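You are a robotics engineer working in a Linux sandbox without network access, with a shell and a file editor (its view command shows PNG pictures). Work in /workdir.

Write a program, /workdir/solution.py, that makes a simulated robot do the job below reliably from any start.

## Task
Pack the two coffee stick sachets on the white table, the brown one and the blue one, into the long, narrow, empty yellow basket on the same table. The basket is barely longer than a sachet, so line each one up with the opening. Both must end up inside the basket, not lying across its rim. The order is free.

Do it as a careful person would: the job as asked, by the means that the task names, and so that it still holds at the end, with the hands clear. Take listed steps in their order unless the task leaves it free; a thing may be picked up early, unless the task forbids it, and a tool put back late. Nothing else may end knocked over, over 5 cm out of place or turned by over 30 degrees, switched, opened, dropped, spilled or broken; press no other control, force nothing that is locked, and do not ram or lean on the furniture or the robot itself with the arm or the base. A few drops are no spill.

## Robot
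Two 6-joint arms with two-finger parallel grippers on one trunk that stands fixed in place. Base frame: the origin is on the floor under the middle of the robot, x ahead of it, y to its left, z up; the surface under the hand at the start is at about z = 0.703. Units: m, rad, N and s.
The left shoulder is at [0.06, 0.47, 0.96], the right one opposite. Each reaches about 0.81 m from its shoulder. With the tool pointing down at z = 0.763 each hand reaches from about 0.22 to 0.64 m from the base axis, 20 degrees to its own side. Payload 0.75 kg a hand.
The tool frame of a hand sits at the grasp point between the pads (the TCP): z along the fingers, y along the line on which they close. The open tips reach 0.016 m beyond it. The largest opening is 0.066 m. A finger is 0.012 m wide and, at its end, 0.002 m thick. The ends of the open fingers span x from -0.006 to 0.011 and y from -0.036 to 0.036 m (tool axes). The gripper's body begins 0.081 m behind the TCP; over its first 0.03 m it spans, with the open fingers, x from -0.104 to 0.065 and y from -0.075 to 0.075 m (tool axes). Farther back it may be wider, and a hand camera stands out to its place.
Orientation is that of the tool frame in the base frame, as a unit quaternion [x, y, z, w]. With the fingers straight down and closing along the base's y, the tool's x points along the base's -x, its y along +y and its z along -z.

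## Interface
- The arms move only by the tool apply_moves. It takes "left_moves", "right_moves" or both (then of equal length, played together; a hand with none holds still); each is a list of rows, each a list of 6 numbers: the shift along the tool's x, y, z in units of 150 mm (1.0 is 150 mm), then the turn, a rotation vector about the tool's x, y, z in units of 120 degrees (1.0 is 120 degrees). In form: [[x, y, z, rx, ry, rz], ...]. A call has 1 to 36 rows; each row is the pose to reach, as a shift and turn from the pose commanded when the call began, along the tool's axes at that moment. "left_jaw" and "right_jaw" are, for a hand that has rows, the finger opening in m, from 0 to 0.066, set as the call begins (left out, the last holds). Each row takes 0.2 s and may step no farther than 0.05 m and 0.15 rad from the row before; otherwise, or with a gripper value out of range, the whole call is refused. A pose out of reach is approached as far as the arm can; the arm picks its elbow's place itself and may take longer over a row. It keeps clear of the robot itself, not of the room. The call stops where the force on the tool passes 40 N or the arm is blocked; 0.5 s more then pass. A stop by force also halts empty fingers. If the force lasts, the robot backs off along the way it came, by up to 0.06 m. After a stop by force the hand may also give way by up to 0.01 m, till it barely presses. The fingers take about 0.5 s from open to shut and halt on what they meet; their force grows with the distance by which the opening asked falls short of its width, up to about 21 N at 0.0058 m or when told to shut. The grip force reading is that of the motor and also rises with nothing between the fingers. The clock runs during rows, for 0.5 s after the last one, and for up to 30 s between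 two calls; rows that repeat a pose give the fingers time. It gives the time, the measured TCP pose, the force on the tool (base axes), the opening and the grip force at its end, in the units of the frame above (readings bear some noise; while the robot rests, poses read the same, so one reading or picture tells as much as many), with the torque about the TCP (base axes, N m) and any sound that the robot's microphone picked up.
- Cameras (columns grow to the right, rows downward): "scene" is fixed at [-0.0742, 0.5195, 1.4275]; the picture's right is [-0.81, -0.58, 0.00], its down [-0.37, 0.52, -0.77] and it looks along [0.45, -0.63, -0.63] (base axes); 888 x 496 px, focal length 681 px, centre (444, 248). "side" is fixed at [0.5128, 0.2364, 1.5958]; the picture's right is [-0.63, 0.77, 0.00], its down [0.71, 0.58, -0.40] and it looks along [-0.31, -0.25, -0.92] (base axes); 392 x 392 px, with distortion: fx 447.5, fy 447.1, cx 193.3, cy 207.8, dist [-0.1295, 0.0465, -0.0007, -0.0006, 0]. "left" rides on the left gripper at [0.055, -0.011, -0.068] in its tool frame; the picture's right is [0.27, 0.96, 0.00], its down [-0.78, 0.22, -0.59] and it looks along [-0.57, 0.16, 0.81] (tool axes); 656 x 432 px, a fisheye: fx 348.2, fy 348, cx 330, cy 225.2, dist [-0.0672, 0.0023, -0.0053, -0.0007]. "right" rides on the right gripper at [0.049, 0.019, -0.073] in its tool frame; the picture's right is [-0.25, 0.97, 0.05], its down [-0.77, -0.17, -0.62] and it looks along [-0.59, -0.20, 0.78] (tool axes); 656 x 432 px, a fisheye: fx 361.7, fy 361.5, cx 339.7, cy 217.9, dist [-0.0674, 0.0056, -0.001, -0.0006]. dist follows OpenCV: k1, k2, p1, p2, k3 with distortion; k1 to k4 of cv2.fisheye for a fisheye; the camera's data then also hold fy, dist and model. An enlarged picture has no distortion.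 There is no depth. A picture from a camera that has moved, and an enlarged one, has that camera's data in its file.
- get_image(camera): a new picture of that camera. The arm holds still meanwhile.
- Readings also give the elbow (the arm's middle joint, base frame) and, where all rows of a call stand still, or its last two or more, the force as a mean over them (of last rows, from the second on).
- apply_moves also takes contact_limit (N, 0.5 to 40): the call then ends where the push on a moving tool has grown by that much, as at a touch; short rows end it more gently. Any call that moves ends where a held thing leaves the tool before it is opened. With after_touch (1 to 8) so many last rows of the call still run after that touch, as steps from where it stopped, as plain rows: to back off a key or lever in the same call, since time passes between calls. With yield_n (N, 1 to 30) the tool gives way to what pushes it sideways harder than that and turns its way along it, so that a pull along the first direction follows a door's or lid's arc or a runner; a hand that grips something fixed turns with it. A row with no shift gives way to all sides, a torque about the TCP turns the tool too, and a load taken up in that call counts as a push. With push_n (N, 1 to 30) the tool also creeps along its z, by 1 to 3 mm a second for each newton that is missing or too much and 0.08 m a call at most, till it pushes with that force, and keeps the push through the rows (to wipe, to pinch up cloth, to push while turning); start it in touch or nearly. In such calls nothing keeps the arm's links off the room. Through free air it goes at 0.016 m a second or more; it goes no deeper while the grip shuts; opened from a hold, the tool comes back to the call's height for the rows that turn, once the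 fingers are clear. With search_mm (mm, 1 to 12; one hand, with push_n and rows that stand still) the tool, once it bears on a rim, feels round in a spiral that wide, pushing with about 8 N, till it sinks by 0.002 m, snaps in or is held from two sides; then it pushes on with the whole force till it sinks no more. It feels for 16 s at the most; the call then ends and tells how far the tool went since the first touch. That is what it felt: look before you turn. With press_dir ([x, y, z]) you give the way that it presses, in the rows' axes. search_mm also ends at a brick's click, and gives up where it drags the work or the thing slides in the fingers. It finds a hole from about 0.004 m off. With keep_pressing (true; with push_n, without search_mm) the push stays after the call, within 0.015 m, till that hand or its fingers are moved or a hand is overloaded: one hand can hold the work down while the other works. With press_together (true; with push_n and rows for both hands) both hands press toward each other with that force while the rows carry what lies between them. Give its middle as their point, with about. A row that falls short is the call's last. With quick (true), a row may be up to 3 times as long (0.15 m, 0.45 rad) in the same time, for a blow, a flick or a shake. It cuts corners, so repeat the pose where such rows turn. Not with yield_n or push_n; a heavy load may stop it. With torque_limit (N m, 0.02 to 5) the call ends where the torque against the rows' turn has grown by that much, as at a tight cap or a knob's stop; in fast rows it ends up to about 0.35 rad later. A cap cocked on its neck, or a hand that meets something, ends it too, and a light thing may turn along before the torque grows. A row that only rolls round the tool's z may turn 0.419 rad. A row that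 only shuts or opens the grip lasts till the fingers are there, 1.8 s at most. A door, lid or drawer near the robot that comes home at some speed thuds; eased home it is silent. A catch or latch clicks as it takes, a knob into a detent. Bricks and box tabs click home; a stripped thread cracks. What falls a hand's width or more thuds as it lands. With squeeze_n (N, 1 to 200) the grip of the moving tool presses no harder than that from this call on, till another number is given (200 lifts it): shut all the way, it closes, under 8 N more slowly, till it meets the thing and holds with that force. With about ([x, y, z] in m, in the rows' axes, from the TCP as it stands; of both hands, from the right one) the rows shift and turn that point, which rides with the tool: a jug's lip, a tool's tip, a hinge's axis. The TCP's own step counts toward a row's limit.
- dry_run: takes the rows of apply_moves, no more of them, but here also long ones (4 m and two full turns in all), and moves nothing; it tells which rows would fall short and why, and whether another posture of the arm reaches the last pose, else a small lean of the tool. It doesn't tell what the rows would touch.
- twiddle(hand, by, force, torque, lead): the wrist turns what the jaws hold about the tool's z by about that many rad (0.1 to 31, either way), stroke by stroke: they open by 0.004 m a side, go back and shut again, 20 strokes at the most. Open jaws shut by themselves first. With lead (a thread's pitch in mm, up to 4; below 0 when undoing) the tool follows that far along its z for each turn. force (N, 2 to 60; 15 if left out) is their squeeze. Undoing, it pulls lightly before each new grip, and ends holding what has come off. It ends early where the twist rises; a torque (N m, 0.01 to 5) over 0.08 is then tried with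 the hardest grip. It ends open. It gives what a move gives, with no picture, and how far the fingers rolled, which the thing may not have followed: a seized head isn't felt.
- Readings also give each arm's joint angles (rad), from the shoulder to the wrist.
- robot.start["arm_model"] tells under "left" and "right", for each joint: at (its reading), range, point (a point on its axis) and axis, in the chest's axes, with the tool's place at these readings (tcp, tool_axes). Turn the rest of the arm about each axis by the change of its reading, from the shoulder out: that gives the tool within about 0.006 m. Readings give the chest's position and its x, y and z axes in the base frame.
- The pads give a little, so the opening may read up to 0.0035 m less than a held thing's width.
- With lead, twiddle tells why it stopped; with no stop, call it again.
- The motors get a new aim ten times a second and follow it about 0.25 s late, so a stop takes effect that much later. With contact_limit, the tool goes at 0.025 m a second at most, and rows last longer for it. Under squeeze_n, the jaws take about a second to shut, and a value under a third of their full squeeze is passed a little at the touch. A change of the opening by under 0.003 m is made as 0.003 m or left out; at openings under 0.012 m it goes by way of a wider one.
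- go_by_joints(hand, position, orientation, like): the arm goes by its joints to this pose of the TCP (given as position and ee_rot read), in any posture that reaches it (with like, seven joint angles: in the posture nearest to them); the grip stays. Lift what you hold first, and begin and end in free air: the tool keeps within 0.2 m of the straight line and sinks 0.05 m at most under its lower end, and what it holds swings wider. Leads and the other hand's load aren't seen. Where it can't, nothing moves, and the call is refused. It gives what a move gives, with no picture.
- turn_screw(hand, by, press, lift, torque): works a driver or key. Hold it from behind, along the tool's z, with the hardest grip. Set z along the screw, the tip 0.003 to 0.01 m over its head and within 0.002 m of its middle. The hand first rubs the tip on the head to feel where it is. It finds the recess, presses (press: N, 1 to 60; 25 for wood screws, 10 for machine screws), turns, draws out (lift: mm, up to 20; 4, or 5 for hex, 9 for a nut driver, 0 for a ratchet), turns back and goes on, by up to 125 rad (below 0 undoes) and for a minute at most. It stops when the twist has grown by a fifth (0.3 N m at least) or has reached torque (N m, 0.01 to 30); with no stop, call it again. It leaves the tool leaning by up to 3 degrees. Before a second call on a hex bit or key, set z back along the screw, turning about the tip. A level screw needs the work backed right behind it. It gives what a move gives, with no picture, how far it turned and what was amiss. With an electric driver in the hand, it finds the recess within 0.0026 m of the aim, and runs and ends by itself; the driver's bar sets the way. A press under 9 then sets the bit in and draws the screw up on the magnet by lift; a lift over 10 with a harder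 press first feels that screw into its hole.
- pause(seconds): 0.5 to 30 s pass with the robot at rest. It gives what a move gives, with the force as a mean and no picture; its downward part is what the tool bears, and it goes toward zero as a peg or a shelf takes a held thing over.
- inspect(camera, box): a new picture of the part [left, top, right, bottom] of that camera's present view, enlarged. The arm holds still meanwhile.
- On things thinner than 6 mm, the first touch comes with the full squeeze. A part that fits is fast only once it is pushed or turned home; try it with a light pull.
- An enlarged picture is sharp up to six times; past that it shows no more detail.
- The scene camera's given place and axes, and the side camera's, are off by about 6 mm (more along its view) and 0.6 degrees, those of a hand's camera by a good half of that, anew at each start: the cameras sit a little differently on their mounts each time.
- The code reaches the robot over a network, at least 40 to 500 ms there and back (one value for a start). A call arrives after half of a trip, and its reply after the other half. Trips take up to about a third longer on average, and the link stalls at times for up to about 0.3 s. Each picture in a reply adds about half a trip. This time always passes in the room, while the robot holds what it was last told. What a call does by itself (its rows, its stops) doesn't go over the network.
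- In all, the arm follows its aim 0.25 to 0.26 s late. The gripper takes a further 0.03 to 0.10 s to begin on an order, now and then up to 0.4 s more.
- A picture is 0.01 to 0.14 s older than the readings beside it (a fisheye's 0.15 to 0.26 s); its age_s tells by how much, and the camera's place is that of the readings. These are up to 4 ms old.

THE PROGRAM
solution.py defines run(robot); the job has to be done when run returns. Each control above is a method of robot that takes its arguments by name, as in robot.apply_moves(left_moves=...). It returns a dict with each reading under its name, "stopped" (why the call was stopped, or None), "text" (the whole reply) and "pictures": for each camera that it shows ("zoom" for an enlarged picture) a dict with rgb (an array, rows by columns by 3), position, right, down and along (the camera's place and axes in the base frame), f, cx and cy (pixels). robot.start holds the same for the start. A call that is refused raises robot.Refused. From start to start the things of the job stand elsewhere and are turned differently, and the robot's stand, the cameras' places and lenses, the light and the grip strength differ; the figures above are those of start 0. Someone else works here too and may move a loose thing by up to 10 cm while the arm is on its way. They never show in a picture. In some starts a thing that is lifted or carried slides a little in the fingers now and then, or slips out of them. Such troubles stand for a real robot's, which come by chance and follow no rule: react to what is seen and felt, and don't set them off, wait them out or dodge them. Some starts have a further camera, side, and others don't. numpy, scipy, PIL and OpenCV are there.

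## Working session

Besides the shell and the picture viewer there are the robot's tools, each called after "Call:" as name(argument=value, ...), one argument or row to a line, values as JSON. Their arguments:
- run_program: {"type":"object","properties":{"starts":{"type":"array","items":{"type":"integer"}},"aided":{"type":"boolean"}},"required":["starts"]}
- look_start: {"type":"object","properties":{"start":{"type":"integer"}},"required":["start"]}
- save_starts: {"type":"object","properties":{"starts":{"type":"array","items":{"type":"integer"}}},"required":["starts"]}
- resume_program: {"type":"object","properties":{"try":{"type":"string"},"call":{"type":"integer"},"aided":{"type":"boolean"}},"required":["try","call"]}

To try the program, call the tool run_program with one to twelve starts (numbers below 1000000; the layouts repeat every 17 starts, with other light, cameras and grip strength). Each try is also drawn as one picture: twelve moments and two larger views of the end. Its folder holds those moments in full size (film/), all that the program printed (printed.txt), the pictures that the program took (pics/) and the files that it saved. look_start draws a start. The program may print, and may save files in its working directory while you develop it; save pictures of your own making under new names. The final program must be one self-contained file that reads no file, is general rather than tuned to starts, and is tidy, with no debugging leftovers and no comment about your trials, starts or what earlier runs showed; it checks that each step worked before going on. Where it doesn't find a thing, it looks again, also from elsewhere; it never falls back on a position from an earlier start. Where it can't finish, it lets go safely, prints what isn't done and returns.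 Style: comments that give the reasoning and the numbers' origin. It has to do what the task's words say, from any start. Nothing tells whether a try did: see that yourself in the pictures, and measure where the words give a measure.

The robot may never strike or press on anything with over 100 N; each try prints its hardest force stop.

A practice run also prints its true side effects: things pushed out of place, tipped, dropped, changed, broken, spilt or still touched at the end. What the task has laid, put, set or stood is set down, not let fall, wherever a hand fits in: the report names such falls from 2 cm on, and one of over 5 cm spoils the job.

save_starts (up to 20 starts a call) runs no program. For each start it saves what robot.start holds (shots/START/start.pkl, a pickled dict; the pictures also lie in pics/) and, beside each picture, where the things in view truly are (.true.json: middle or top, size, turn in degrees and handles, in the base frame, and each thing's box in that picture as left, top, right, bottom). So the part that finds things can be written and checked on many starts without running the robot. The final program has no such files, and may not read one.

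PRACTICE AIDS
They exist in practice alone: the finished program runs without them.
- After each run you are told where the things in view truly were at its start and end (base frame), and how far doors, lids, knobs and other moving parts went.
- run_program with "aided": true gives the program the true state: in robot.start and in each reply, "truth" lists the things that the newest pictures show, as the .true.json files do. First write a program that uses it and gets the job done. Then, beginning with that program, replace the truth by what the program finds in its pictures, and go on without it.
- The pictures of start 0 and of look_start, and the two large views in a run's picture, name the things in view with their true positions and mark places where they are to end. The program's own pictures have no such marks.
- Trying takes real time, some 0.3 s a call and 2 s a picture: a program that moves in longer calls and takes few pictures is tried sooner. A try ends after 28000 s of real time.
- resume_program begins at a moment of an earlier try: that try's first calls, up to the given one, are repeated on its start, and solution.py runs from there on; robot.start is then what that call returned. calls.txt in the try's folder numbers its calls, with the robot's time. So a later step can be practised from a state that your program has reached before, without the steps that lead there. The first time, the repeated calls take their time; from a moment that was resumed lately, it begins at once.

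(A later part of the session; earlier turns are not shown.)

```bash
cd /workdir && ls runs dev && wc -l dev/*.py && cat dev/arm.py
```

```text
dev:
arm.py
base.py
data.py
dbg.py
ed.py
explore2.py
job.py
kin.py
layouts.py
mk.sh
mont.py
off.py
old
reach.py
rec.py
showdbg.py
t1.py
t2.py
t3.py
t4.py
t5.py
t6.py
t7.py
vis.py

runs:
002_start5
003_start0
003_start11
003_start6
004_start1
006_start19
006_start20
006_start21
006_start22
006_start24
006_start25
006_start26
006_start29
006_start30
006_start31
006_start32
006_start33
007_start0
008_start0
009_start1
009_start8
  204 dev/arm.py
   25 dev/base.py
   11 dev/data.py
   55 dev/dbg.py
    8 dev/ed.py
  162 dev/explore2.py
  491 dev/job.py
   41 dev/kin.py
    9 dev/layouts.py
   10 dev/mont.py
   23 dev/off.py
   20 dev/reach.py
   17 dev/rec.py
    6 dev/showdbg.py
   21 dev/t1.py
   11 dev/t2.py
   18 dev/t3.py
    5 dev/t4.py
   14 dev/t5.py
   13 dev/t6.py
   14 dev/t7.py
  524 dev/vis.py
 1702 total
"""Pack the brown and the blue coffee sachet into the yellow basket.

The basket leaves a sachet about 3 mm at each end, while the hand's true pose
is off from its reading by up to a centimetre and several degrees. So all is
measured with the left hand's own camera, which sees the fingertips, the sachet
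and the basket in one picture:

  Arm    moves an arm in straight lines and makes up for its joints' friction,
  View   finds coloured regions and their edges in one picture,
  Model  fits the things' outlines and the hand's errors to all views at once,
  Job    picks, inserts and checks, and looks again before each step.

Units are m, rad and N. Places are in the base frame unless said otherwise.
"""
import cv2
import numpy as np
from scipy import ndimage, stats
from scipy.spatial.transform import Rotation

UP = np.array([0.0, 0.0, 1.0])


class Setback(Exception):
    """A step did not work; the job backs off, looks again and goes on from what it sees."""


def unit(vectors):
    return vectors / np.linalg.norm(vectors, axis=-1, keepdims=True)


def turn(vector):
    return cv2.Rodrigues(np.asarray(vector, float))[0]


def turn_vector(matrix):
    return Rotation.from_matrix(matrix).as_rotvec()


def hand_axes(yaw, pitch=0.0, roll=0.0):
    """Axes with z down and x at this yaw; pitch raises x, and roll swings z to the left."""
    return turn([0, 0, yaw]) @ np.diag([1.0, -1.0, -1.0]) @ turn([0, pitch, 0]) @ turn([roll, 0, 0])


class Arm:
    """One arm. p, R and q are the TCP's place, the tool's axes and the joint angles as read.

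    A joint comes to rest short of its command by a sag plus a play whose sign is that of
    its last motion. Both are learnt while moving, and each command leads by their sum.
    """

    JOINTS = [0, 1, 3, 4, 5, 6]  # the third of the seven listed joints has no range
    # First guess of the play: friction over stiffness, about a centimetre at the tool in all.
    PLAY = np.array([0.003, 0.016, 0.007, 0.009, 0.005, 0.006])

    def __init__(self, robot, side):
        self.robot, self.side = robot, side
        model = robot.start["arm_model"][side]
        chest, axes = np.array(robot.start["chest position"]), np.array(robot.start["chest axes"])
        self.zero = np.array(model["at"])[self.JOINTS]
        # The robot itself keeps about 0.03 rad off the ends of a range.
        self.low, self.high = (np.array(model["range"])[self.JOINTS] + [0.03, -0.03]).T
        self.points = np.array(model["point"])[self.JOINTS] @ axes + chest
        self.axes = unit(np.array(model["axis"])[self.JOINTS] @ axes)
        self.tcp = np.array(model["tcp"]) @ axes + chest
        self.tool = turn(turn_vector((np.array(model["tool_axes"]) @ axes).T))
        self.read(robot.start)
        self.command = self.q.copy()
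        self.lag = np.stack([np.zeros(6), self.PLAY], 1)  # sag and play of each joint
        self.lag_cov = np.array([np.diag([play, play / 2]) ** 2 for play in self.PLAY])

    def forward(self, q):
        """The TCP's place, the tool's axes and the Jacobian at these joint angles."""
        R, shift, axes, points = np.eye(3), np.zeros(3), [], []
        for axis, point, angle in zip(self.axes, self.points, q - self.zero):
            axes.append(R @ axis)
            points.append(R @ point + shift)
            step = turn(axis * angle)
            R, shift = R @ step, shift + R @ (point - step @ point)
        p, axes = R @ self.tcp + shift, np.array(axes)
        return p, R @ self.tool, np.vstack([np.cross(axes, p - points).T, axes.T])

    def inverse(self, p, R, q):
        """Joint angles near q for this pose, by damped Newton steps."""
        for _ in range(30):
            at, axes, jacobian = self.forward(q)
            miss = np.r_[p - at, turn_vector(R @ axes.T)]
            if np.abs(miss).max() < 1e-6:
                break
            step = np.linalg.solve(jacobian.T @ jacobian + 1e-5 * np.eye(6), jacobian.T @ miss)
            q = q + np.clip(step, -0.3, 0.3)
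        return q

    def path(self, p, R, step=0.025, unwind=False):
        """Joint angles along the straight way to a pose, or None if it is out of reach.

        The last joint lacks 0.25 rad of a full turn, so half of that is forgiven.
        With unwind, which needs free air, it may roll the long way round.
        """
        swing = turn_vector(R @ self.R.T)
        count = int(max(np.linalg.norm(p - self.p) / step, np.linalg.norm(swing) / 0.12)) + 1
        parts, path = np.linspace(0, 1, count + 1), [self.q]
        for part in parts[1:]:
            path.append(self.inverse(self.p + part * (p - self.p), turn(part * swing) @ self.R, path[-1]))
        path = np.array(path)
        if unwind:
            path[:, 5] -= parts * 2 * np.pi * np.round(path[-1, 5] / (2 * np.pi))
        allowed = np.clip(path, np.minimum(self.low, self.q), np.maximum(self.high, self.q))
        excess = np.abs(path - allowed).max(0)
        straight_wrist = path[1:, 4].min() < min(0.2, self.q[4])  # there its two roll axes fall together
        short = np.linalg.norm(self.forward(path[-1])[0] - p) > 0.001
        return None if excess[:5].max() > 0.03 or excess[5] > 0.15 or straight_wrist or short else allowed

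    def shoulder_slack(self, p, R):
        """How far the shoulder could still go down at this pose; that limits the reach at table height."""
        shoulder, elbow, wrist = self.points[[1, 2, 4]]
        upper, fore, hand = np.linalg.norm([elbow - shoulder, wrist - elbow, self.tcp - wrist], axis=1)

        def upper_arm_angle(reach):  # from the vertical, by the law of cosines
            span = np.linalg.norm(reach)
            cosine = (upper ** 2 + span ** 2 - fore ** 2) / (2 * upper * span)
            return np.arccos(reach[2] / span) - np.arccos(cosine) if cosine < 0.975 else np.inf  # elbow stays bent

        change = upper_arm_angle(p - hand * R[:, 2] - shoulder) - upper_arm_angle(wrist - shoulder)
        return self.high[1] - self.zero[1] - change

    def reaches(self, p, R):
        """Whether a pose is in reach; the robot also knows where the arm would meet its own body."""
        path = self.path(p, R, step=0.05, unwind=True) if self.shoulder_slack(p, R) > -0.02 else None
        if path is None:
            return False
        rows = self.rows(path[::-4][::-1])
        return "fall short" not in self.robot.dry_run(**{self.side + "_moves": rows})["text"]

    def rows(self, commands):
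        """Commanded joint angles in the robot's terms: shift and turn from the last command, in its axes."""
        p0, R0, _ = self.forward(self.command)
        return [np.r_[R0.T @ (p - p0) / 0.15, turn_vector(R0.T @ R) / np.radians(120)].tolist()
                for p, R, _ in map(self.forward, commands)]

    def read(self, reply):
        self.p = np.array(reply[self.side + "_position"])
        self.R = Rotation.from_quat(reply[self.side + "_ee_rot"]).as_matrix()
        self.opening = reply[self.side + "_gripper_width"]
        # The joint readings are rounded more coarsely than the pose, so the pose refines them.
        self.q = self.inverse(self.p, self.R, np.array(reply[self.side + "_joint angles"])[self.JOINTS])

    def send(self, commands, **options):
        """Play commanded joint angles, 36 rows to a call, and tell whether all were in reach."""
        in_reach = True
        for first in range(0, len(commands), 36):
            batch = commands[first:first + 36]
            try:
                reply = self.robot.apply_moves(**{self.side + "_moves": self.rows(batch)}, **options)
            except self.robot.Refused as refusal:
                raise Setback(f"a move was refused ({refusal})") from refusal
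            self.read(reply)
            if reply["stopped"]:
                # The next rows count from where the arm stopped, so the sag is learnt anew.
                self.command = self.q.copy()
                self.lag_cov[:, 0, 0] += self.PLAY ** 2
                raise Setback(f"a move was stopped ({reply['stopped']})")
            self.command = batch[-1]
            in_reach &= "out of reach" not in reply["text"]
        return in_reach

    def move(self, p, R, step=0.025, unwind=False, may_touch=False):
        """Go straight to a pose, step metres a row. A touch must not be mistaken for friction."""
        path = self.path(p, R, step, unwind)
        if path is None:
            raise Setback("a pose is out of the arm's reach")
        commands, lead = [self.command], self.command - self.q
        way, turned_at = np.zeros(6), self.q
        for a, b in zip(path, path[1:]):
            # A joint with under 0.6 mrad to go (0.3 mm at the tool) is left where it sticks.
            now = np.where(np.abs(b - a) * (len(path) - 1) > 0.0006, np.sign(b - a), way)
            way, turned_at = now, np.where(now != way, a, turned_at)
            lead = np.where(way != 0, self.lag[:, 0] + way * self.lag[:, 1], lead)
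            # The first row only takes up the play, so that all joints set off together.
            for goal in np.clip(([a, b] if len(commands) == 1 else [b]) + lead, self.low, self.high):
                change = self.forward(commands[-1])[2] @ (goal - commands[-1])
                rows = int(max(np.linalg.norm(change[:3]) / 0.045, np.linalg.norm(change[3:]) / 0.135)) + 1
                commands += list(np.linspace(commands[-1], goal, rows + 1)[1:])  # 90 % of a row's limits
        # The last row is repeated: the arm and the pictures are each a quarter second late.
        if self.send(commands[1:] + commands[-1:]) and not may_touch:
            self.learn(way, way * (self.q - turned_at), np.linalg.norm((self.q - path[0])[:5]))

    def learn(self, way, progress, travel):
        """One Kalman step for each joint's sag and play, which drift as the posture changes."""
        for j, (play, cov) in enumerate(zip(self.PLAY, self.lag_cov)):
            cov += np.diag([0.8 * play, 0.2 * play]) ** 2 * (min(travel, 1.0) + 0.02)
            if way[j]:
                signs = np.array([1.0, way[j]])
                surprise = self.command[j] - self.q[j] - signs @ self.lag[j]
                if progress[j] < 0.0005:  # still stuck, so it needs more lead than it has
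                    surprise += way[j] * 0.15 * play
                gain = cov @ signs / (signs @ cov @ signs + 0.001 ** 2)
                self.lag[j] += gain * surprise
                cov -= np.outer(gain, signs @ cov)
        # The bounds keep a blocked arm from learning to push ever harder.
        self.lag = np.clip(self.lag, np.outer(self.PLAY, [-5, 0]), np.outer(self.PLAY, [5, 3]))

    def grip(self, opening, **options):
        """Set the fingers while the arm holds still; four rows cover the gripper's delay."""
        self.send([self.command] * 4, **{self.side + "_jaw": float(opening)}, **options)
```

```bash
cd /workdir && cat dev/job.py
```

```text
OPEN = 0.066  # the largest opening
SQUEEZE = 8.0  # N: some fifty times a sachet's weight, yet gentle on its foil
EMPTY_BELOW = 0.004  # an opening thinner than any side of a sachet
SHEEN = 0.0015  # a sachet is that much larger than it looks, as its bevels mirror the ground
WALL, FLOOR = 0.002, 0.003  # the basket's thickness
HEADROOM = 0.02  # over the basket's rim when crossing the table; low, in case the sachet slips
ENTRY_SLOPE, RELEASE_SLOPE = 0.2, 0.05  # the far end's rise: 24 mm going in, 6 mm at the release

# The hand's body in the tool frame, after the robot's data: finger rail, motor block and camera.
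BODY = np.array([[x, y, z] for xs, ys, zs in (((-0.03, 0.03), (-0.075, 0.075), (-0.081, -0.14)),
                                              ((-0.104, -0.03), (-0.03, 0.03), (-0.081, -0.14)),
                                              ((0.03, 0.075), (-0.035, 0.02), (-0.06, -0.11)))
                 for x in np.linspace(*xs, 4) for y in np.linspace(*ys, 4) for z in zs])
# Points 2 mm apart along the edges of the shut fingers.
FINGER_EDGES = {side: finger_points(side, 0.0, np.arange(0, 0.08, 0.002)) for side in (-1, 1)}


def finger_edges(opening):
    return np.vstack([points + [0, side * opening / 2, 0] for side, points in FINGER_EDGES.items()])


def yaw_of(direction):
    return np.arctan2(direction[1], direction[0])


class Job:
    """The left arm does the job: the right one would have to reach through the cooker.

    The hand works with its camera forward. Its bulky block then points at the robot, away from
    the boxes behind the plate. All poses here are true ones; the model turns them into readings.
    """

    # Where the hand surveys the table from: spread over the arm's reach, and above the cooker's top.
    LOOKOUTS = np.array([[0.38, 0.13, 0.97], [0.35, 0.22, 0.98], [0.38, 0.05, 1.02], [0.33, 0.1, 1.02]])

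    def __init__(self, robot):
        self.robot = robot
        self.arm = Arm(robot, "left")
        self.model = Model(self.arm, robot.start["pictures"]["left"])
        self.white = None  # the camera's colour cast
        self.cooker = None  # the line of the cooker's side
        self.fingers_known = False
        self.packed = []
        self.taken_from = None  # where the held sachet lay
        # The tips go 2 mm below a sachet's middle: they hold its flat side and spare one beneath it.
        self.bite = dict.fromkeys(SACHETS, 0.002)

    @property
    def sachet_size(self):
        return SACHET * self.model.length + SHEEN

    @property
    def room(self):
        """Half the basket's inner length and width."""
        return BASKET[:2] * self.model.length / 2 - WALL

    @property
    def loose(self):
        return [kind for kind in SACHETS if kind not in self.packed]

    # -- moving

    def go(self, p, R, **options):
        self.arm.move(*self.model.reading_for(p, R), **options)
        if self.model.held and self.arm.opening < EMPTY_BELOW:
            raise Setback(f"the {self.model.held} sachet slipped out of the fingers")

    def creep(self, p, R, tolerance=0.0012):
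        """Go slowly, and correct twice at most: the joints' stick and slip allow little under a millimetre."""
        for _ in range(3):
            self.go(p, R, step=0.008)
            if np.linalg.norm(self.model.hand(self.arm.q)[0] - p) < tolerance:
                break

    def raised(self, p, R):
        """The place over p at which the fingers, and what they hold, clear the basket."""
        points = PINCH[None]
        if self.model.held:
            points = np.vstack([points, self.model.corners(self.model.things[self.model.held])])
        return p + UP * max(0.0, self.model.rim + HEADROOM - (p + points @ R.T)[:, 2].min())

    def rise(self):
        """Draw back between the planes of the fingers, so that a leaning hand misses the basket's walls."""
        p, R = self.model.hand(self.arm.q)
        height = (self.raised(p, R) - p)[2]
        if height > 0.008:
            way = unit(UP - R[:, 1] * R[2, 1])
            self.go(p + way * height / way[2], R, step=0.012)

    def travel(self, p, R):
        """Up, across and down to a pose. The hand turns only where its block has room to swing."""
        self.rise()
        here, axes = self.model.hand(self.arm.q)
        path = self.arm.path(self.raised(p, R), R, unwind=True)
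        if path is None or abs(path[-1, 5] - path[0, 5]) > 2.0:
            self.go(self.LOOKOUTS[1], hand_axes(yaw_of(axes[:, 0])))
            self.go(self.LOOKOUTS[1], hand_axes(yaw_of(R[:, 0])), unwind=True)
        elif abs(turn_vector(R @ axes.T)[2]) > 0.5 and abs(p[1] - here[1]) > 0.06:
            # Of the way's two ends, the left one is farther from the cooker.
            place, heading = (here, R) if here[1] > p[1] else (p, axes)
            turned = hand_axes(yaw_of(heading[:, 0]), 0.2)
            self.go(self.raised(place, turned), turned)
        above = self.raised(p, R)
        self.go(above, R)
        if above[2] > p[2] + 0.001:
            self.go(p, R, step=0.012)

    def clears_cooker(self, p, R):
        body = p + BODY @ R.T
        return np.all(body[:, 1] > np.polyval(self.cooker, body[:, 0]) + 0.002)

    def clears_basket(self, points):
        """Whether a convex part of the hand stays outside the basket, or else wholly inside it."""
        base, axes = self.model.pose("basket")
        beyond = (np.abs((points[points[:, 2] < self.model.rim + 0.003] - base) @ axes)[:, :2] - self.room).max(1)
        return np.all(beyond > WALL + 0.004) or np.all(beyond < 0)

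    # -- looking

    def look(self, *needed, sachets=None, fingers=False):
        """Take a picture and fit it; the needed things must be in it."""
        picture = self.robot.get_image(camera="left")["pictures"]["left"]
        if self.white is None:
            self.white = table_white(picture["rgb"])
        view = View(picture, self.arm.q, self.arm.opening, self.white)
        self.model.add(view, sachets or self.loose, fingers)
        for kind in needed:
            if kind not in view.fitted:
                raise Setback(f"no clear sight of the {kind}" + " sachet" * (kind in SACHETS))
        return view

    def look_at(self, point, distance, yaw=0.0, pitch=0.2, roll=0.0, **options):
        """Look at a point from this far off, leaning the hand as much as reach and cooker demand."""
        # The camera looks back past the fingers, so the point goes 0.2 rad above the picture's middle.
        camera, along = self.model.mount_place, self.model.mount_axes[:, 2]
        back = camera[0] + (distance - camera[2]) * np.tan(np.arctan2(along[0], along[2]) + 0.2)
        for change in sorted(np.arange(-0.7, 0.35, 0.1), key=abs):
            for R in (hand_axes(yaw, pitch + more, roll + change) for more in (0.0, 0.2, -0.2)):
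                p = self.raised(point - R @ [max(back, -0.045), 0, distance], R)
                if self.clears_cooker(p, R) and self.arm.reaches(p, R):
                    self.travel(p, R)
                    return self.look(**options)
        raise Setback("there is no place in reach to look from")

    def survey(self, first):
        """Find the basket and a loose sachet from the lookouts, beginning with the given one."""
        for place in np.roll(self.LOOKOUTS, -first, axis=0):
            if self.model.views:
                self.travel(place, hand_axes(0, 0.4))
            else:
                self.arm.move(place, hand_axes(0, 0.4))
            view = self.look()
            if "basket" in view.fitted and (self.model.held or view.fitted & set(self.loose)):
                self.cooker = self.model.cooker_side()
                return view
        raise Setback("the basket and a loose sachet are not to be seen")

    def study(self, kind):
        """See a sachet from both sides, which gives its height and tilt and the hand's own errors."""
        if not self.fingers_known:
            # Two openings tell a shift of the camera from a turn.
            self.look_at(self.model.pose(kind)[0], 0.09, fingers=True)
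            self.arm.grip(0.02)
            self.look(fingers=True)
            self.arm.grip(OPEN)
            self.fingers_known = True
        seen = set()
        for roll in (-0.25, 0.2):
            middle, axes = self.model.pose(kind)
            yaw = (yaw_of(axes[:, 0]) + 1.0) % np.pi - 1.0
            seen |= self.look_at(middle, 0.11, np.clip(yaw, -0.25, 0.9), roll=roll).fitted  # the wrist's easy range
        self.cooker = self.model.cooker_side()
        return [kind for kind in self.loose if kind in seen]

    def uppermost(self, kinds):
        """The sachet that the other covers least, or else the higher; 1 mm counts as 1 % of cover."""
        if len(kinds) == 1:
            return kinds[0]
        return min(zip(kinds, kinds[::-1]),
                   key=lambda pair: self.model.covered_share(*pair) - 10 * self.model.pose(pair[0])[0][2])[0]

    def check_basket(self):
        """Look into the basket and note which sachets lie inside it."""
        for pitch in (0.4, 0.3, 0.5):  # at these the camera is about over the basket's middle
            base, axes = self.model.pose("basket")
            view = self.look_at(np.r_[base[:2], self.model.rim], 0.12, yaw_of(self.basket_axes()[:, 0]), pitch,
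                                sachets=SACHETS)
            if "basket" in view.fitted and np.linalg.norm(self.model.pose("basket")[0] - base) < 0.015:
                break
        else:
            raise Setback("no clear sight into the basket")
        base, axes = self.model.pose("basket")
        inside, unseen = [], [kind for kind in SACHETS if kind not in view.found]
        for kind in set(SACHETS) - set(unseen):
            # All of it is seen through the opening, clear of the rim; or its fitted body is under the rim.
            spots = self.model.on_level(view, view.found[kind], self.model.rim - self.model.table)
            through = np.mean((np.abs((spots - base[:2]) @ axes[:2, :2]) < self.room - 0.002).all(1)) > 0.995
            if kind in view.fitted and not through:
                corners = self.model.corners(self.model.things[kind])
                through = (corners[:, 2].max() < self.model.rim - 0.004
                           and np.all(np.abs((corners - base) @ axes)[:, :2] < self.room + 0.004))
            # A new one must show as a sachet; of one packed before, the other may leave only a sliver.
            if through and (kind in self.packed or kind in view.fitted or view.found[kind].sum() > 1500):
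                inside.append(kind)
        self.packed = inside + [kind for kind in unseen if kind in self.packed and inside]

    # -- planning the way into the basket

    def basket_axes(self):
        """The basket's axes, with x pointing away from the robot."""
        axes = self.model.pose("basket")[1]
        return axes if axes[0, 0] > 0 else axes @ turn(np.pi * UP)

    def basket_pose(self, sachet, rake, lean, slope, height, gap):
        """The hand's pose with a sachet lined up in or over the basket, and how much room is left at its sides.

        sachet are its corners in the tool frame and rake is the hand's pitch against it. Its far end
        rises by slope, the hand leans to the left by lean, its lowest corner is at height, and its
        near end is gap from the near wall.
        """
        base, axes = self.model.pose("basket")[0], self.basket_axes()
        R = hand_axes(0, slope, -lean) @ turn([0, rake, 0])
        sachet, fingers = sachet @ R.T, finger_edges(self.sachet_size[1] + 0.005) @ R.T
        z = height - sachet[:, 2].min()
        # The wedge of the fingers must fit where it is under the rim. The sachet keeps 6 mm
        # more, as the rounded corners would shorten its room.
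        sides = np.r_[fingers[fingers[:, 2] + z < self.model.rim, 1], sachet[:, 1] - 0.006, sachet[:, 1] + 0.006]
        shift = [gap - self.room[0] - sachet[:, 0].min(), -(sides.min() + sides.max()) / 2, z - base[2]]
        back = fingers[fingers[:, 2] + z < self.model.rim, 0].min(initial=0) + shift[0] + self.room[0]
        return base + axes @ shift, axes @ R, min(self.room[1] - np.ptp(sides) / 2, back - 0.002)

    def plan_release(self, sachet, rake):
        """The lean with which the sachet gets lowest in the basket, and that height; None if none gets it in.

        Leaning takes the finger rail off the cooker and lengthens the reach, but the fingers then fit less deep.
        """
        rest = self.model.table + FLOOR + len(self.packed) * self.sachet_size[2] + 0.001
        gap = self.room[0] - self.sachet_size[0] / 2
        true_p, true_R = self.model.hand(self.arm.q)
        best = None
        for lean in np.arange(0, 0.61, 0.05):
            ceiling = self.model.rim - 0.004 - np.ptp(sachet @ (hand_axes(0, RELEASE_SLOPE, -lean) @ turn([0, rake, 0]))[2])
            for height in np.arange(rest, best[1] if best else ceiling, 0.002):
                p, R, spare = self.basket_pose(sachet, rake, lean, RELEASE_SLOPE, height, gap)
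                if (spare > 0.0015 and self.clears_cooker(p, R)
                        and self.arm.shoulder_slack(p + self.arm.p - true_p, R @ true_R.T @ self.arm.R) > 0):
                    best = lean, height
                    break
        return best

    def plan_hold(self):
        """Where along the sachet and at what rake to hold it, so that it gets low in the basket."""
        options = []
        for offset in (0.01, -0.012):  # toward the far end shows that end; toward the near one gains reach
            for rake in (0.15, 0.3, 0.45):
                sachet = PINCH + (SACHET_POINTS * self.model.length - [offset, 0, 0.002]) @ turn([0, rake, 0])
                plan = self.plan_release(sachet, rake)
                if plan:  # the first choices give way only to a gain of some millimetres
                    options.append((plan[1] + 0.01 * rake - 0.1 * offset, offset, rake))
        if not options:
            raise Setback("the basket is out of the arm's reach")
        return min(options)[1:]

    # -- picking

    def grasp_pose(self, kind, heading, offset, rake, lean):
        """The hand's pose and opening for a pinch across the sachet, with the tool's x along this heading."""
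        middle, axes = self.model.pose(kind)
        along = axes[:, 0] * np.sign(axes[:, 0] @ heading)
        level = hand_axes(yaw_of(along), np.arcsin(along[2]))
        across = level.T @ axes[:, 1]
        roll = np.clip((np.arctan2(across[2], across[1]) + np.pi / 4) % (np.pi / 2) - np.pi / 4, -0.45, 0.45)
        face = level @ turn([roll, 0, 0])
        spot = middle + face @ [offset, 0, self.bite[kind]]
        # Each finger stands 5 mm off, or in the middle of the gap if the other sachet lies close by.
        width, margins = self.sachet_size[1], [0.005, 0.005]
        for other in set(self.loose) & set(self.model.things) - {kind}:
            aside = self.aside(other, spot, face)
            if 0 < abs(aside) - width < 0.012:
                margins[int(aside > 0)] = max((abs(aside) - width) / 2 - 0.001, 0.0015)
        R = face @ turn([-lean, 0, 0]) @ turn([0, rake, 0])
        return spot + R[:, 1] * (margins[1] - margins[0]) / 2 - R @ PINCH, R, width + sum(margins)

    def aside(self, kind, spot, face):
        """How far from a spot, along the line on which the fingers close, a sachet's axis passes."""
        middle, axes = self.model.pose(kind)
        at, way = (middle - spot) @ face, axes[:, 0] @ face
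        return at[1] - at[0] * way[1] / way[0] if abs(way[0]) > 0.7 else np.inf

    def choose_grasp(self, kind):
        """The grasp nearest to the planned hold that is in reach and touches nothing."""
        offset, best_rake = self.plan_hold()
        along, options = self.model.pose(kind)[1][:, 0], []
        for heading in (along, -along):
            for rake in (0.0, 0.15, 0.3, 0.45):
                for lean in (0.0, 0.15, -0.15, 0.3, -0.3):
                    p, R, opening = self.grasp_pose(kind, heading, offset, rake, lean)
                    body = p + BODY @ R.T
                    if self.clears_cooker(p, R) and self.clears_basket(body) and body[:, 2].min() > self.model.table + 0.025:
                        # As a last resort a finger may nudge the basket.
                        nudges = not self.clears_basket(p + finger_edges(opening) @ R.T)
                        cost = abs(rake - best_rake) + 2 * abs(lean) + 0.3 * abs(yaw_of(heading) - 0.5) + 2 * nudges
                        options.append((cost, p, R, (heading, offset, rake, lean)))
        for _, p, R, grasp in sorted(options, key=lambda option: option[0]):
            if self.arm.reaches(*self.model.reading_for(p, R)):
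                return grasp
        raise Setback(f"the {kind} sachet lies where the hand can't take it")

    def pick(self, kind):
        grasp = self.choose_grasp(kind)
        p, R, opening = self.grasp_pose(kind, *grasp)
        away = unit(UP - R[:, 1] * R[2, 1])
        self.travel(p + 0.05 * away, R)
        self.arm.grip(opening)
        # Close in with a look after each step, till the tips hover in line 1 cm over its top.
        for step in range(5):
            self.look(kind)
            before, (p, R, _) = p, self.grasp_pose(kind, *grasp)
            if np.linalg.norm(p - before) > 0.012:
                raise Setback(f"the {kind} sachet has moved")
            if step and abs((self.model.hand(self.arm.q)[0] - p) @ R[:, 1]) < 0.0015:
                break
            self.creep(p + 0.016 * away, R)
        self.go(p, R, step=0.005, may_touch=True)
        self.arm.grip(0.0, squeeze_n=SQUEEZE)
        self.arm.grip(0.0)  # a limited squeeze closes slowly
        (p, R), (middle, axes) = self.model.hand(self.arm.q), self.model.pose(kind)
        if not EMPTY_BELOW < self.arm.opening < self.sachet_size[1] + 0.004:
            self.bite[kind] += 0.002 if self.arm.opening <= EMPTY_BELOW else -0.002
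            self.arm.grip(opening)
            raise Setback(f"the fingers did not close on the {kind} sachet alone")
        others = [other for other in self.loose if other != kind]
        stacked = [other for other in others if other not in self.model.things
                   or abs(self.aside(other, p, R)) < self.sachet_size[1] / 2]
        along = R.T @ axes[:, 0] * np.sign(R[:, 0] @ axes[:, 0])
        self.model.take(kind, np.r_[R.T @ (middle - p), 0, -np.arcsin(along[2]), 0])
        self.taken_from = middle
        self.go(p + 0.016 * away, R, step=0.006, may_touch=True)
        for other in stacked:
            # Step aside while still low, to see that the one beneath has stayed behind.
            self.go(p + 0.022 * away + 0.03 * R[:, 1] * np.sign(R[1, 1]), R, step=0.01)
            view = self.look()
            clear = ~grow(self.model.cover(view, self.model.things[kind]), 12)
            if (view.found.get(other, False) & clear).sum() < 1000:  # a tenth of what a sachet shows here
                self.go(p + 0.016 * away, R, step=0.01)
                self.go(p + 0.001 * away, R, step=0.005, may_touch=True)
                self.release(opening)
                self.bite[kind] -= 0.002
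                raise Setback("both sachets seem to have come up together")
        self.rise()

    # -- placing

    def release(self, opening):
        self.arm.grip(opening)
        self.model.let_go()

    def hold(self):
        """The held sachet's corners in the tool frame, and the hand's rake against it."""
        thing = self.model.things[self.model.held]
        return self.model.corners(thing), np.arcsin(self.model.pose(self.model.held)[1][2, 0])

    def look_while_inserting(self):
        """Look, and make sure that neither the basket nor the sachet in the fingers has shifted much."""
        base, sachet = self.model.pose("basket")[0], self.hold()[0]
        self.look("basket", self.model.held)
        if np.linalg.norm(self.model.pose("basket")[0] - base) > 0.012:
            raise Setback("the basket has moved")
        if np.linalg.norm(self.hold()[0] - sachet, axis=1).max() > 0.01:
            raise Setback(f"the {self.model.held} sachet has shifted in the fingers")

    def place(self):
        """Put the near end in first, bring it up to the near wall, and then lower the far end past the rim.

        That leaves nearly all of the spare length to the far end, the only one that could catch.
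        """
        rim = self.model.rim
        for step in range(5):
            plan = self.plan_release(*self.hold())
            if plan is None:
                self.put_down()
                raise Setback("held like this, the sachet can't be got into the basket")
            # 25 mm forward, the camera sees the far wall too.
            p, R, _ = self.basket_pose(*self.hold(), plan[0], ENTRY_SLOPE, rim + HEADROOM, 0.025)
            if step and np.linalg.norm(self.model.hand(self.arm.q)[0] - p) < 0.012:
                break
            self.travel(p, R)
            self.look("basket", self.model.held)
            self.cooker, rim = self.model.cooker_side(), self.model.rim
        else:
            raise Setback("the basket does not stay in place")
        lean, lowest = plan
        spare = self.room[0] - self.model.length / 2
        tilt = self.sachet_size[1] * np.sin(lean)  # by so much one side of the sachet is higher
        for height, gap in ((rim + 0.006, 0.012), (rim - 0.005 - tilt / 2, 0.01), (rim - 0.012, 0.0025)):
            self.go(*self.basket_pose(*self.hold(), lean, ENTRY_SLOPE, height, gap)[:2], step=0.008)
        for _ in range(4):
            self.look_while_inserting()
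            p, R, _ = self.basket_pose(*self.hold(), lean, ENTRY_SLOPE, rim - 0.012, 0.0025)
            miss = (self.model.hand(self.arm.q)[0] - p) @ self.basket_axes()
            if abs(miss[0]) < 0.0015 and abs(miss[1]) < 0.003:
                break
            self.creep(p, R)
        if lowest < rim - 0.036:  # here the far end's middle is 7 mm under the rim
            self.go(*self.basket_pose(*self.hold(), lean, ENTRY_SLOPE - 0.03, rim - 0.032, 0.0025)[:2], step=0.005, may_touch=True)
        self.go(*self.basket_pose(*self.hold(), lean, RELEASE_SLOPE, lowest, spare)[:2], step=0.005, may_touch=True)
        # Had an end caught on the rim, the sachet would have swung in the fingers or held the hand up.
        self.look(self.model.held)
        p, R = self.model.hand(self.arm.q)
        corners = (p + self.hold()[0] @ R.T - self.model.pose("basket")[0]) @ self.basket_axes()
        if np.any(np.abs(corners).max(0) > np.r_[self.room + 0.004, rim - self.model.table]):
            raise Setback(f"the {self.model.held} sachet did not go all the way in")
        self.release(self.sachet_size[1] + 0.005)
        self.rise()

    def put_down(self):
        """Lay the held sachet on the plate, or where it came from, pointing away from the robot."""
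        spot = self.taken_from[:2]
        if "plate" in self.model.things:
            spot = self.model.values[self.model.things["plate"].slots][:2]
        R = hand_axes(0, np.clip(self.hold()[1], -0.2, 0.5))
        # Across the plate's well a sachet's middle is 15 mm over the table; the soft arm yields if it touches sooner.
        p = np.r_[spot, self.model.table + 0.016] - R @ self.model.pose(self.model.held)[0]
        self.travel(p + 0.02 * UP, R)
        self.go(p, R, step=0.005, may_touch=True)
        self.release(self.sachet_size[1] + 0.01)
        self.rise()

    # -- the whole job

    def get_ready(self):
        """Take the right hand out of the way, and turn the left one's camera forward, both in free air."""
        right = Arm(self.robot, "right")
        right.move(np.array([0.25, right.p[1] - 0.02, 1.06]), right.R)  # back from over the cooker
        right.move(np.array([0.2, -0.25, 1.08]), right.R)  # toward its own shoulder
        self.arm.move(self.LOOKOUTS[1], hand_axes(0.9 * np.pi))
        self.arm.move(self.LOOKOUTS[1], hand_axes(0))

    def pack_one(self, attempt):
        """Get one more sachet into the basket, from whatever state the last attempt has left."""
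        if self.model.held and self.arm.opening < EMPTY_BELOW:
            self.model.let_go()
        if self.model.views:
            self.rise()
        if self.model.held:
            base = self.model.pose("basket")[0]
            if "basket" not in self.look_at(np.r_[base[:2] + [0, 0.03], self.model.rim], 0.1, pitch=0.3).fitted:
                self.survey(attempt)
        else:
            self.arm.grip(OPEN)
            if self.taken_from is not None:
                self.check_basket()
                self.taken_from = None
                if not self.loose:
                    return
            view = self.survey(attempt)
            seen = self.study(max(view.fitted & set(self.loose), key=lambda kind: view.found[kind].sum()))
            if not seen:
                raise Setback("the sachet is not where it was seen")
            self.pick(self.uppermost(seen))
        self.place()

    def finish(self):
        """Leave nothing in the fingers and the hand clear."""
        if self.model.held and self.arm.opening >= EMPTY_BELOW:
            self.put_down()
        self.model.let_go()
        if self.model.views:
            self.travel(self.LOOKOUTS[1], hand_axes(0))


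def run(robot):
    job = Job(robot)
    job.get_ready()
    setbacks = 0
    for _ in range(16):
        try:
            job.pack_one(setbacks)
        except Setback as setback:
            print(f"Trying again: {setback}.")
            setbacks += 1
        if not job.loose:
            break
    try:
        job.finish()
    except Setback as setback:
        print(f"The hand could not be cleared: {setback}.")
    print("Not in the basket: the " + " and the ".join(job.loose) + " sachet." if job.loose
          else "Both sachets lie in the basket.")
```

```bash
cd /workdir && sed -n 1,270p dev/vis.py
```

```text
# The things' proportions as the camera sees them, in sachet lengths. They come in
# matching sizes, and the length itself is measured at each start.
SACHET = np.array([1.0, 0.174, 0.058])
SACHET_BEVEL = 0.026
BASKET = np.array([1.094, 0.634, 0.513])  # outside
BASKET_CORNER, BASKET_FOOT = 0.106, 0.07  # radii of its upright edges and of its foot
PLATE_RIM = 0.19  # height of the plate's outline, in radii; the plate serves as a landmark
SACHETS = ("brown", "blue")

# The middle between the fingertips in the tool frame. The fingers toe in, so they pinch here.
PINCH = np.array([0.0033, 0.0, 0.016])

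# Weights of red, green and blue under which each thing stands out from what is behind it.
CONTRAST = {"brown": (1, -1.2, 0.2), "blue": (-1, 0, 0.7), "basket": (0, 0.8, -1),
            "plate": (-1, 0, 1), "finger": (0, -1, 0)}


def ring(count):
    angles = (np.arange(count) + 0.5) * 2 * np.pi / count
    return np.stack([np.cos(angles), np.sin(angles), np.zeros(count)], 1)


def sachet_points():
    """Corners of a bevelled box of unit length, about its middle."""
    ball = np.vstack([ring(8) * np.cos(a) + UP * np.sin(a) for a in np.radians([-67.5, -22.5, 22.5, 67.5])])
    ball /= np.abs(ball).max(0)
    return np.sign(ball) * (SACHET / 2 - SACHET_BEVEL) + ball * SACHET_BEVEL


def basket_points():
    """Two rings on the basket's rounded foot and one on its rim, about the middle of its base."""
    around = ring(24) / np.cos(np.pi / 24)
    wall = np.sign(around) * (BASKET / 2 - BASKET_CORNER) + around * BASKET_CORNER
    foot = [wall + BASKET_FOOT * (up * UP - inset * around) for inset, up in ((0.55, 0.06), (0.06, 0.55))]
    return np.vstack(foot + [wall + BASKET[2] * UP])


SACHET_POINTS, BASKET_POINTS = sachet_points(), basket_points()


def sachet_axes(values):
    """A sachet's length, width and thickness axes, from its x, y, z, yaw, pitch and roll."""
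    return Rotation.from_euler("ZYX", values[3:6]).as_matrix()


def sachet_shape(values):
    return values[:3] + values[6] * SACHET_POINTS @ sachet_axes(values).T


def basket_shape(values):
    x, y, yaw, table, length = values
    return [x, y, table] + length * BASKET_POINTS @ turn(yaw * UP).T


def plate_shape(values):
    x, y, radius, table = values
    return [x, y, table + PLATE_RIM * radius] + radius * ring(90)


def finger_points(side, opening, heights):
    """Corners of a finger at these heights over its tip, in the tool frame.

    It is a wedge; the tip's size and the faces' slopes are read off the hand camera's pictures.
    """
    return np.array([PINCH + [x, side * (opening / 2 + y), -h] for h in heights
                     for x in (0.005 + 0.2 * h, -0.005 - 0.37 * h) for y in (0.0015 + 0.447 * h, 0.1 * h)])


def outline(points):
    """The outline of convex points seen from the origin: its edges' ends, as indices, and outward normals."""
    middle = unit(unit(points).mean(0))
    across = unit(np.cross(middle, [0.0, 1.0, 0.0]))
    flat = points @ np.stack([across, np.cross(middle, across)], 1) / np.maximum(points @ middle, 1e-4)[:, None]
    first = cv2.convexHull((1000 * flat).astype(np.float32), returnPoints=False).ravel()
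    second = np.roll(first, -1)
    normals = unit(np.cross(points[first], points[second]) + 1e-15)
    return first, second, normals * -np.sign(normals @ middle)[:, None]


def grow(mask, pixels):
    disc = cv2.getStructuringElement(cv2.MORPH_ELLIPSE, (2 * pixels + 1,) * 2)
    return cv2.dilate(mask.astype(np.uint8), disc) > 0


def filled(mask):
    """The convex hull of a mask."""
    hull = np.zeros(mask.shape, np.uint8)
    contours = cv2.findContours(mask.astype(np.uint8), cv2.RETR_EXTERNAL, cv2.CHAIN_APPROX_SIMPLE)[0]
    if contours:
        cv2.fillConvexPoly(hull, cv2.convexHull(np.vstack(contours)), 1)
    return hull > 0


def despeckle(mask):
    return cv2.morphologyEx(mask.astype(np.uint8), cv2.MORPH_OPEN, np.ones((3, 3))) > 0


def blobs(mask, least):
    """The connected parts of a mask with at least so many pixels, the largest first."""
    _, labels, stats, _ = cv2.connectedComponentsWithStats(mask.astype(np.uint8))
    areas = stats[:, cv2.CC_STAT_AREA]
    return [labels == k for k in 1 + np.argsort(-areas[1:]) if areas[k] >= least]


def table_white(rgb):
    """The camera's colour cast: the warmest common hue among bright pixels (the plate is cooler)."""
    pixels = cv2.blur(rgb, (3, 3))[::3, ::3].reshape(-1, 3) + 1.0
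    pixels = pixels[pixels.max(1) < 253]
    pixels = pixels[pixels.min(1) > 0.6 * np.percentile(pixels.min(1), 97)]
    cool = np.log(pixels[:, 2] / pixels[:, 0])
    counts, bins = np.histogram(cool, 70, (-0.35, 0.35))
    counts = ndimage.gaussian_filter1d(counts.astype(float), 1.0)
    peak = np.flatnonzero((counts == ndimage.maximum_filter1d(counts, 7)) & (counts >= 0.4 * counts.max()))[0]
    white = np.median(pixels[np.argsort(np.abs(cool - bins[peak:peak + 2].mean()))[:500]], axis=0)
    return white / white.mean()


class View:
    """One picture of the hand's fisheye camera, with the joint angles and the opening it was taken at."""

    def __init__(self, picture, q, opening, white):
        self.q, self.opening = q, opening
        self.centre = np.array([picture["cx"], picture["cy"]])
        self.focal = np.array([picture["f"], picture.get("fy", picture["f"])])
        self.angles = np.linspace(0, 1.5, 600)  # the lens as a table: angle off the axis against radius
        self.radii = self.angles * np.polyval(np.r_[1, picture["dist"]][::-1], self.angles ** 2)
        self.image = cv2.GaussianBlur((picture["rgb"] / white).astype(np.float32), (0, 0), 0.8)
        red, green, blue = cv2.split(self.image)
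        total = red + green + blue
        self.light = total / np.percentile(total, 95)  # 1 is the lit table
        # Hue as the excess of red and of blue over green; the added 60 calms the grain in the dark.
        r, b = (red - green) / (total + 60), (blue - green) / (total + 60)
        # Glare pales the blue sachet almost to the plate's tint, which differs from camera to camera.
        cool = blue - red
        tint = np.percentile(np.r_[10, cool[(cool > 10) & (b - r < 0.15) & (self.light > 0.3)]], 80)
        # The wide limits take in glare and shade; a true region also has some vivid pixels.
        self.masks = {"brown": (r > 0.035) & (b > -1.3 * r) & (b < 0.1 * r),
                      "blue": (b - r > 0.15) & (r < -0.06) | (cool > max(tint, 18) + 16),
                      "basket": (b < -0.12) & (r > -0.07 * b) & (r < -0.6 * b),
                      "plate": (cool > max(8, tint / 2)) & (self.light > 0.3)}
        self.vivid = {"brown": r > 0.06, "blue": b - r > 0.11, "basket": b < -0.2, "plate": self.masks["plate"]}
        self.dark = (np.hypot(r, b) < 0.06) & (self.light < 0.4)
        self.pale = (np.hypot(r, b) < 0.13) & (self.light > 0.2)  # the table and the plate, also in shade
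        self.tabletop = filled(sum(blobs(self.pale & (self.light > 0.3), 2000), np.zeros_like(self.pale)))
        rows, columns = np.indices(red.shape)
        # Edges mean nothing at the frame, or outside the lens's circle about 1 rad off the axis.
        self.blind = np.hypot(columns - self.centre[0], rows - self.centre[1]) > 0.96 * self.focal[0]
        self.blind[:4] = self.blind[-4:] = self.blind[:, :4] = self.blind[:, -4:] = True
        self.hidden = self.blind.copy()  # the model adds what the fingers hide
        self.found = {}  # each thing's region
        self.sightings = []  # thing, rays to its edge points, their outward directions
        self.fitted = set()  # the things whose outline matches their edges
        self.slots, self.terms = None, []  # this view's unknowns and equations in the model

    def rays(self, pixels):
        flat = (pixels - self.centre) / self.focal
        radius = np.linalg.norm(flat, axis=1) + 1e-12
        angle = np.interp(radius, self.radii, self.angles)
        return np.column_stack([flat * (np.sin(angle) / radius)[:, None], np.cos(angle)])

    def pixels(self, points):
        aside = np.linalg.norm(points[:, :2], axis=1) + 1e-12
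        radius = np.interp(np.arctan2(aside, points[:, 2]), self.angles, self.radii)
        return points[:, :2] * (radius / aside)[:, None] * self.focal + self.centre

    def cover(self, points):
        """The pixels that a convex body covers; the lens bends its edges, so each is drawn in pieces."""
        first, second, _ = outline(points)
        border = self.pixels(np.vstack([np.linspace(a, b, 8) for a, b in zip(points[first], points[second])]))
        blank = np.zeros(self.light.shape, np.uint8)
        return cv2.fillPoly(blank, [np.round(border * 16).astype(np.int32)], 1, shift=4) > 0

    def edges(self, mask, kind, hidden):
        """Rays to a region's outer edge, to a fraction of a pixel, and their outward directions."""
        contours = cv2.findContours(mask.astype(np.uint8), cv2.RETR_EXTERNAL, cv2.CHAIN_APPROX_NONE)[0]
        spots = np.vstack(contours)[:, 0]
        rays = self.rays(spots)
        # All the things are convex: what lies over 4 px inside the hull is print, glare or a cover.
        spots = spots[(rays @ outline(rays)[2].T).max(1) * self.focal[0] > -4]
        spots = spots[~hidden[spots[:, 1], spots[:, 0]]][::3]
        soft = cv2.GaussianBlur(mask.astype(np.float32), (0, 0), 2.0)
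        inward = [cv2.Sobel(soft, -1, *axis)[spots[:, 1], spots[:, 0]] for axis in ((1, 0), (0, 1))]
        out = unit(1e-9 - np.stack(inward, 1))
        # The true edge is where the thing's colour falls off fastest, whatever the mask's limits.
        steps = np.arange(-3.5, 3.6, 0.5)
        lines = spots[:, None] + steps[:, None] * out[:, None]
        colour = self.image @ np.float32(CONTRAST[kind])
        fall = -np.diff(ndimage.map_coordinates(colour, lines.T[::-1], order=1, mode="nearest").T)
        sharp = fall.max(1) > (1.2 if kind == "plate" else 2.0)  # grey levels a step; shadows are softer
        fall, spots, out = fall[sharp], spots[sharp], out[sharp]
        weight = np.maximum(fall - fall.max(1, keepdims=True) / 2, 0)
        spots = spots + out * (weight @ (steps[1:] - 0.25) / weight.sum(1))[:, None]
        rays = self.rays(spots)
        return rays, unit(self.rays(spots + out) - rays)


class Thing:
    """A thing for as long as it stays put: shape(values[slots]) are its corners.

    They are in the tool frame if it rides with the hand, and else in the base frame.
    """

    def __init__(self, kind, slots, shape, in_hand=False):
        self.kind, self.slots, self.shape, self.in_hand = kind, np.asarray(slots, int), shape, in_hand


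class Model:
    """A least-squares fit, to the edges in all views, of the things' poses and the hand's errors.

    Each unknown has a slot in one vector, an expected value and a spread. A thing that has
    moved gets new slots, so the older views still count for the sizes and the hand's errors.
    """

    def __init__(self, arm, picture):
        """The picture, taken at the arm's present reading, tells how the camera sits on the hand."""
        self.arm = arm
        self.values, self.expected, self.spread = np.zeros((3, 0))
        self.mount_place = arm.R.T @ (picture["position"] - arm.p)
        camera_axes = np.stack([picture[axis] for axis in ("right", "down", "along")], 1)
        self.mount_axes = turn(turn_vector(arm.R.T @ camera_axes))
        # These spreads follow the robot's data: the mount is off by about 4 mm and 0.35 degrees,
        # and the hand by 2 to 6 degrees, shared among six joints and a turn of the tool.
        self.mount = self.unknowns(np.zeros(6), [0.004] * 3 + [0.006] * 3)
        self.offsets = self.unknowns(np.zeros(9), [0.01, 0.015, 0.015] + [0.04] * 3 + [0.03] * 3)
        # Rough first values of the table's height, the sachets' length and the plate's radius.
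        self.table_slot, self.length_slot, self.radius_slot = self.unknowns([0.703, 0.12, 0.088], [0.02, 0.01, 0.01])
        self.views, self.things, self.held = [], {}, None

    @property
    def table(self):
        return self.values[self.table_slot]

    @property
    def length(self):
        return self.values[self.length_slot]

    @property
    def rim(self):
        return self.table + BASKET[2] * self.length

    def pose(self, kind):
        """Place and axes of a sachet's middle (in the tool frame if it is held), or of the basket's base."""
        values = self.values[self.things[kind].slots]
        if kind == "basket":
            return np.r_[values[:2], self.table], turn(values[2] * UP)
        return values[:3], sachet_axes(values)

    def corners(self, thing):
        return thing.shape(self.values[thing.slots])

    def unknowns(self, expected, spread):
        slots = len(self.values) + np.arange(len(expected))
        self.values, self.expected = np.r_[self.values, expected], np.r_[self.expected, expected]
        self.spread = np.r_[self.spread, spread]
        return slots

    # -- the hand and its camera; a view's slots are mount (6), joints (6), tool (3), wobble (6)

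    def hand(self, q, errors=None):
        """The tool's true pose at these joint readings, by default with the newest view's errors."""
        errors = self.values[self.views[-1].slots] if errors is None else errors
        p, R, _ = self.arm.forward(q + errors[6:12])
        return p + errors[15:18], turn(errors[18:]) @ R @ turn(errors[12:15])

    def reading_for(self, p, R):
        """The reading at which the tool truly has this pose; the errors are small, so three rounds do."""
        path = self.arm.path(p, R, unwind=True)
        q = self.arm.q if path is None else path[-1]
```

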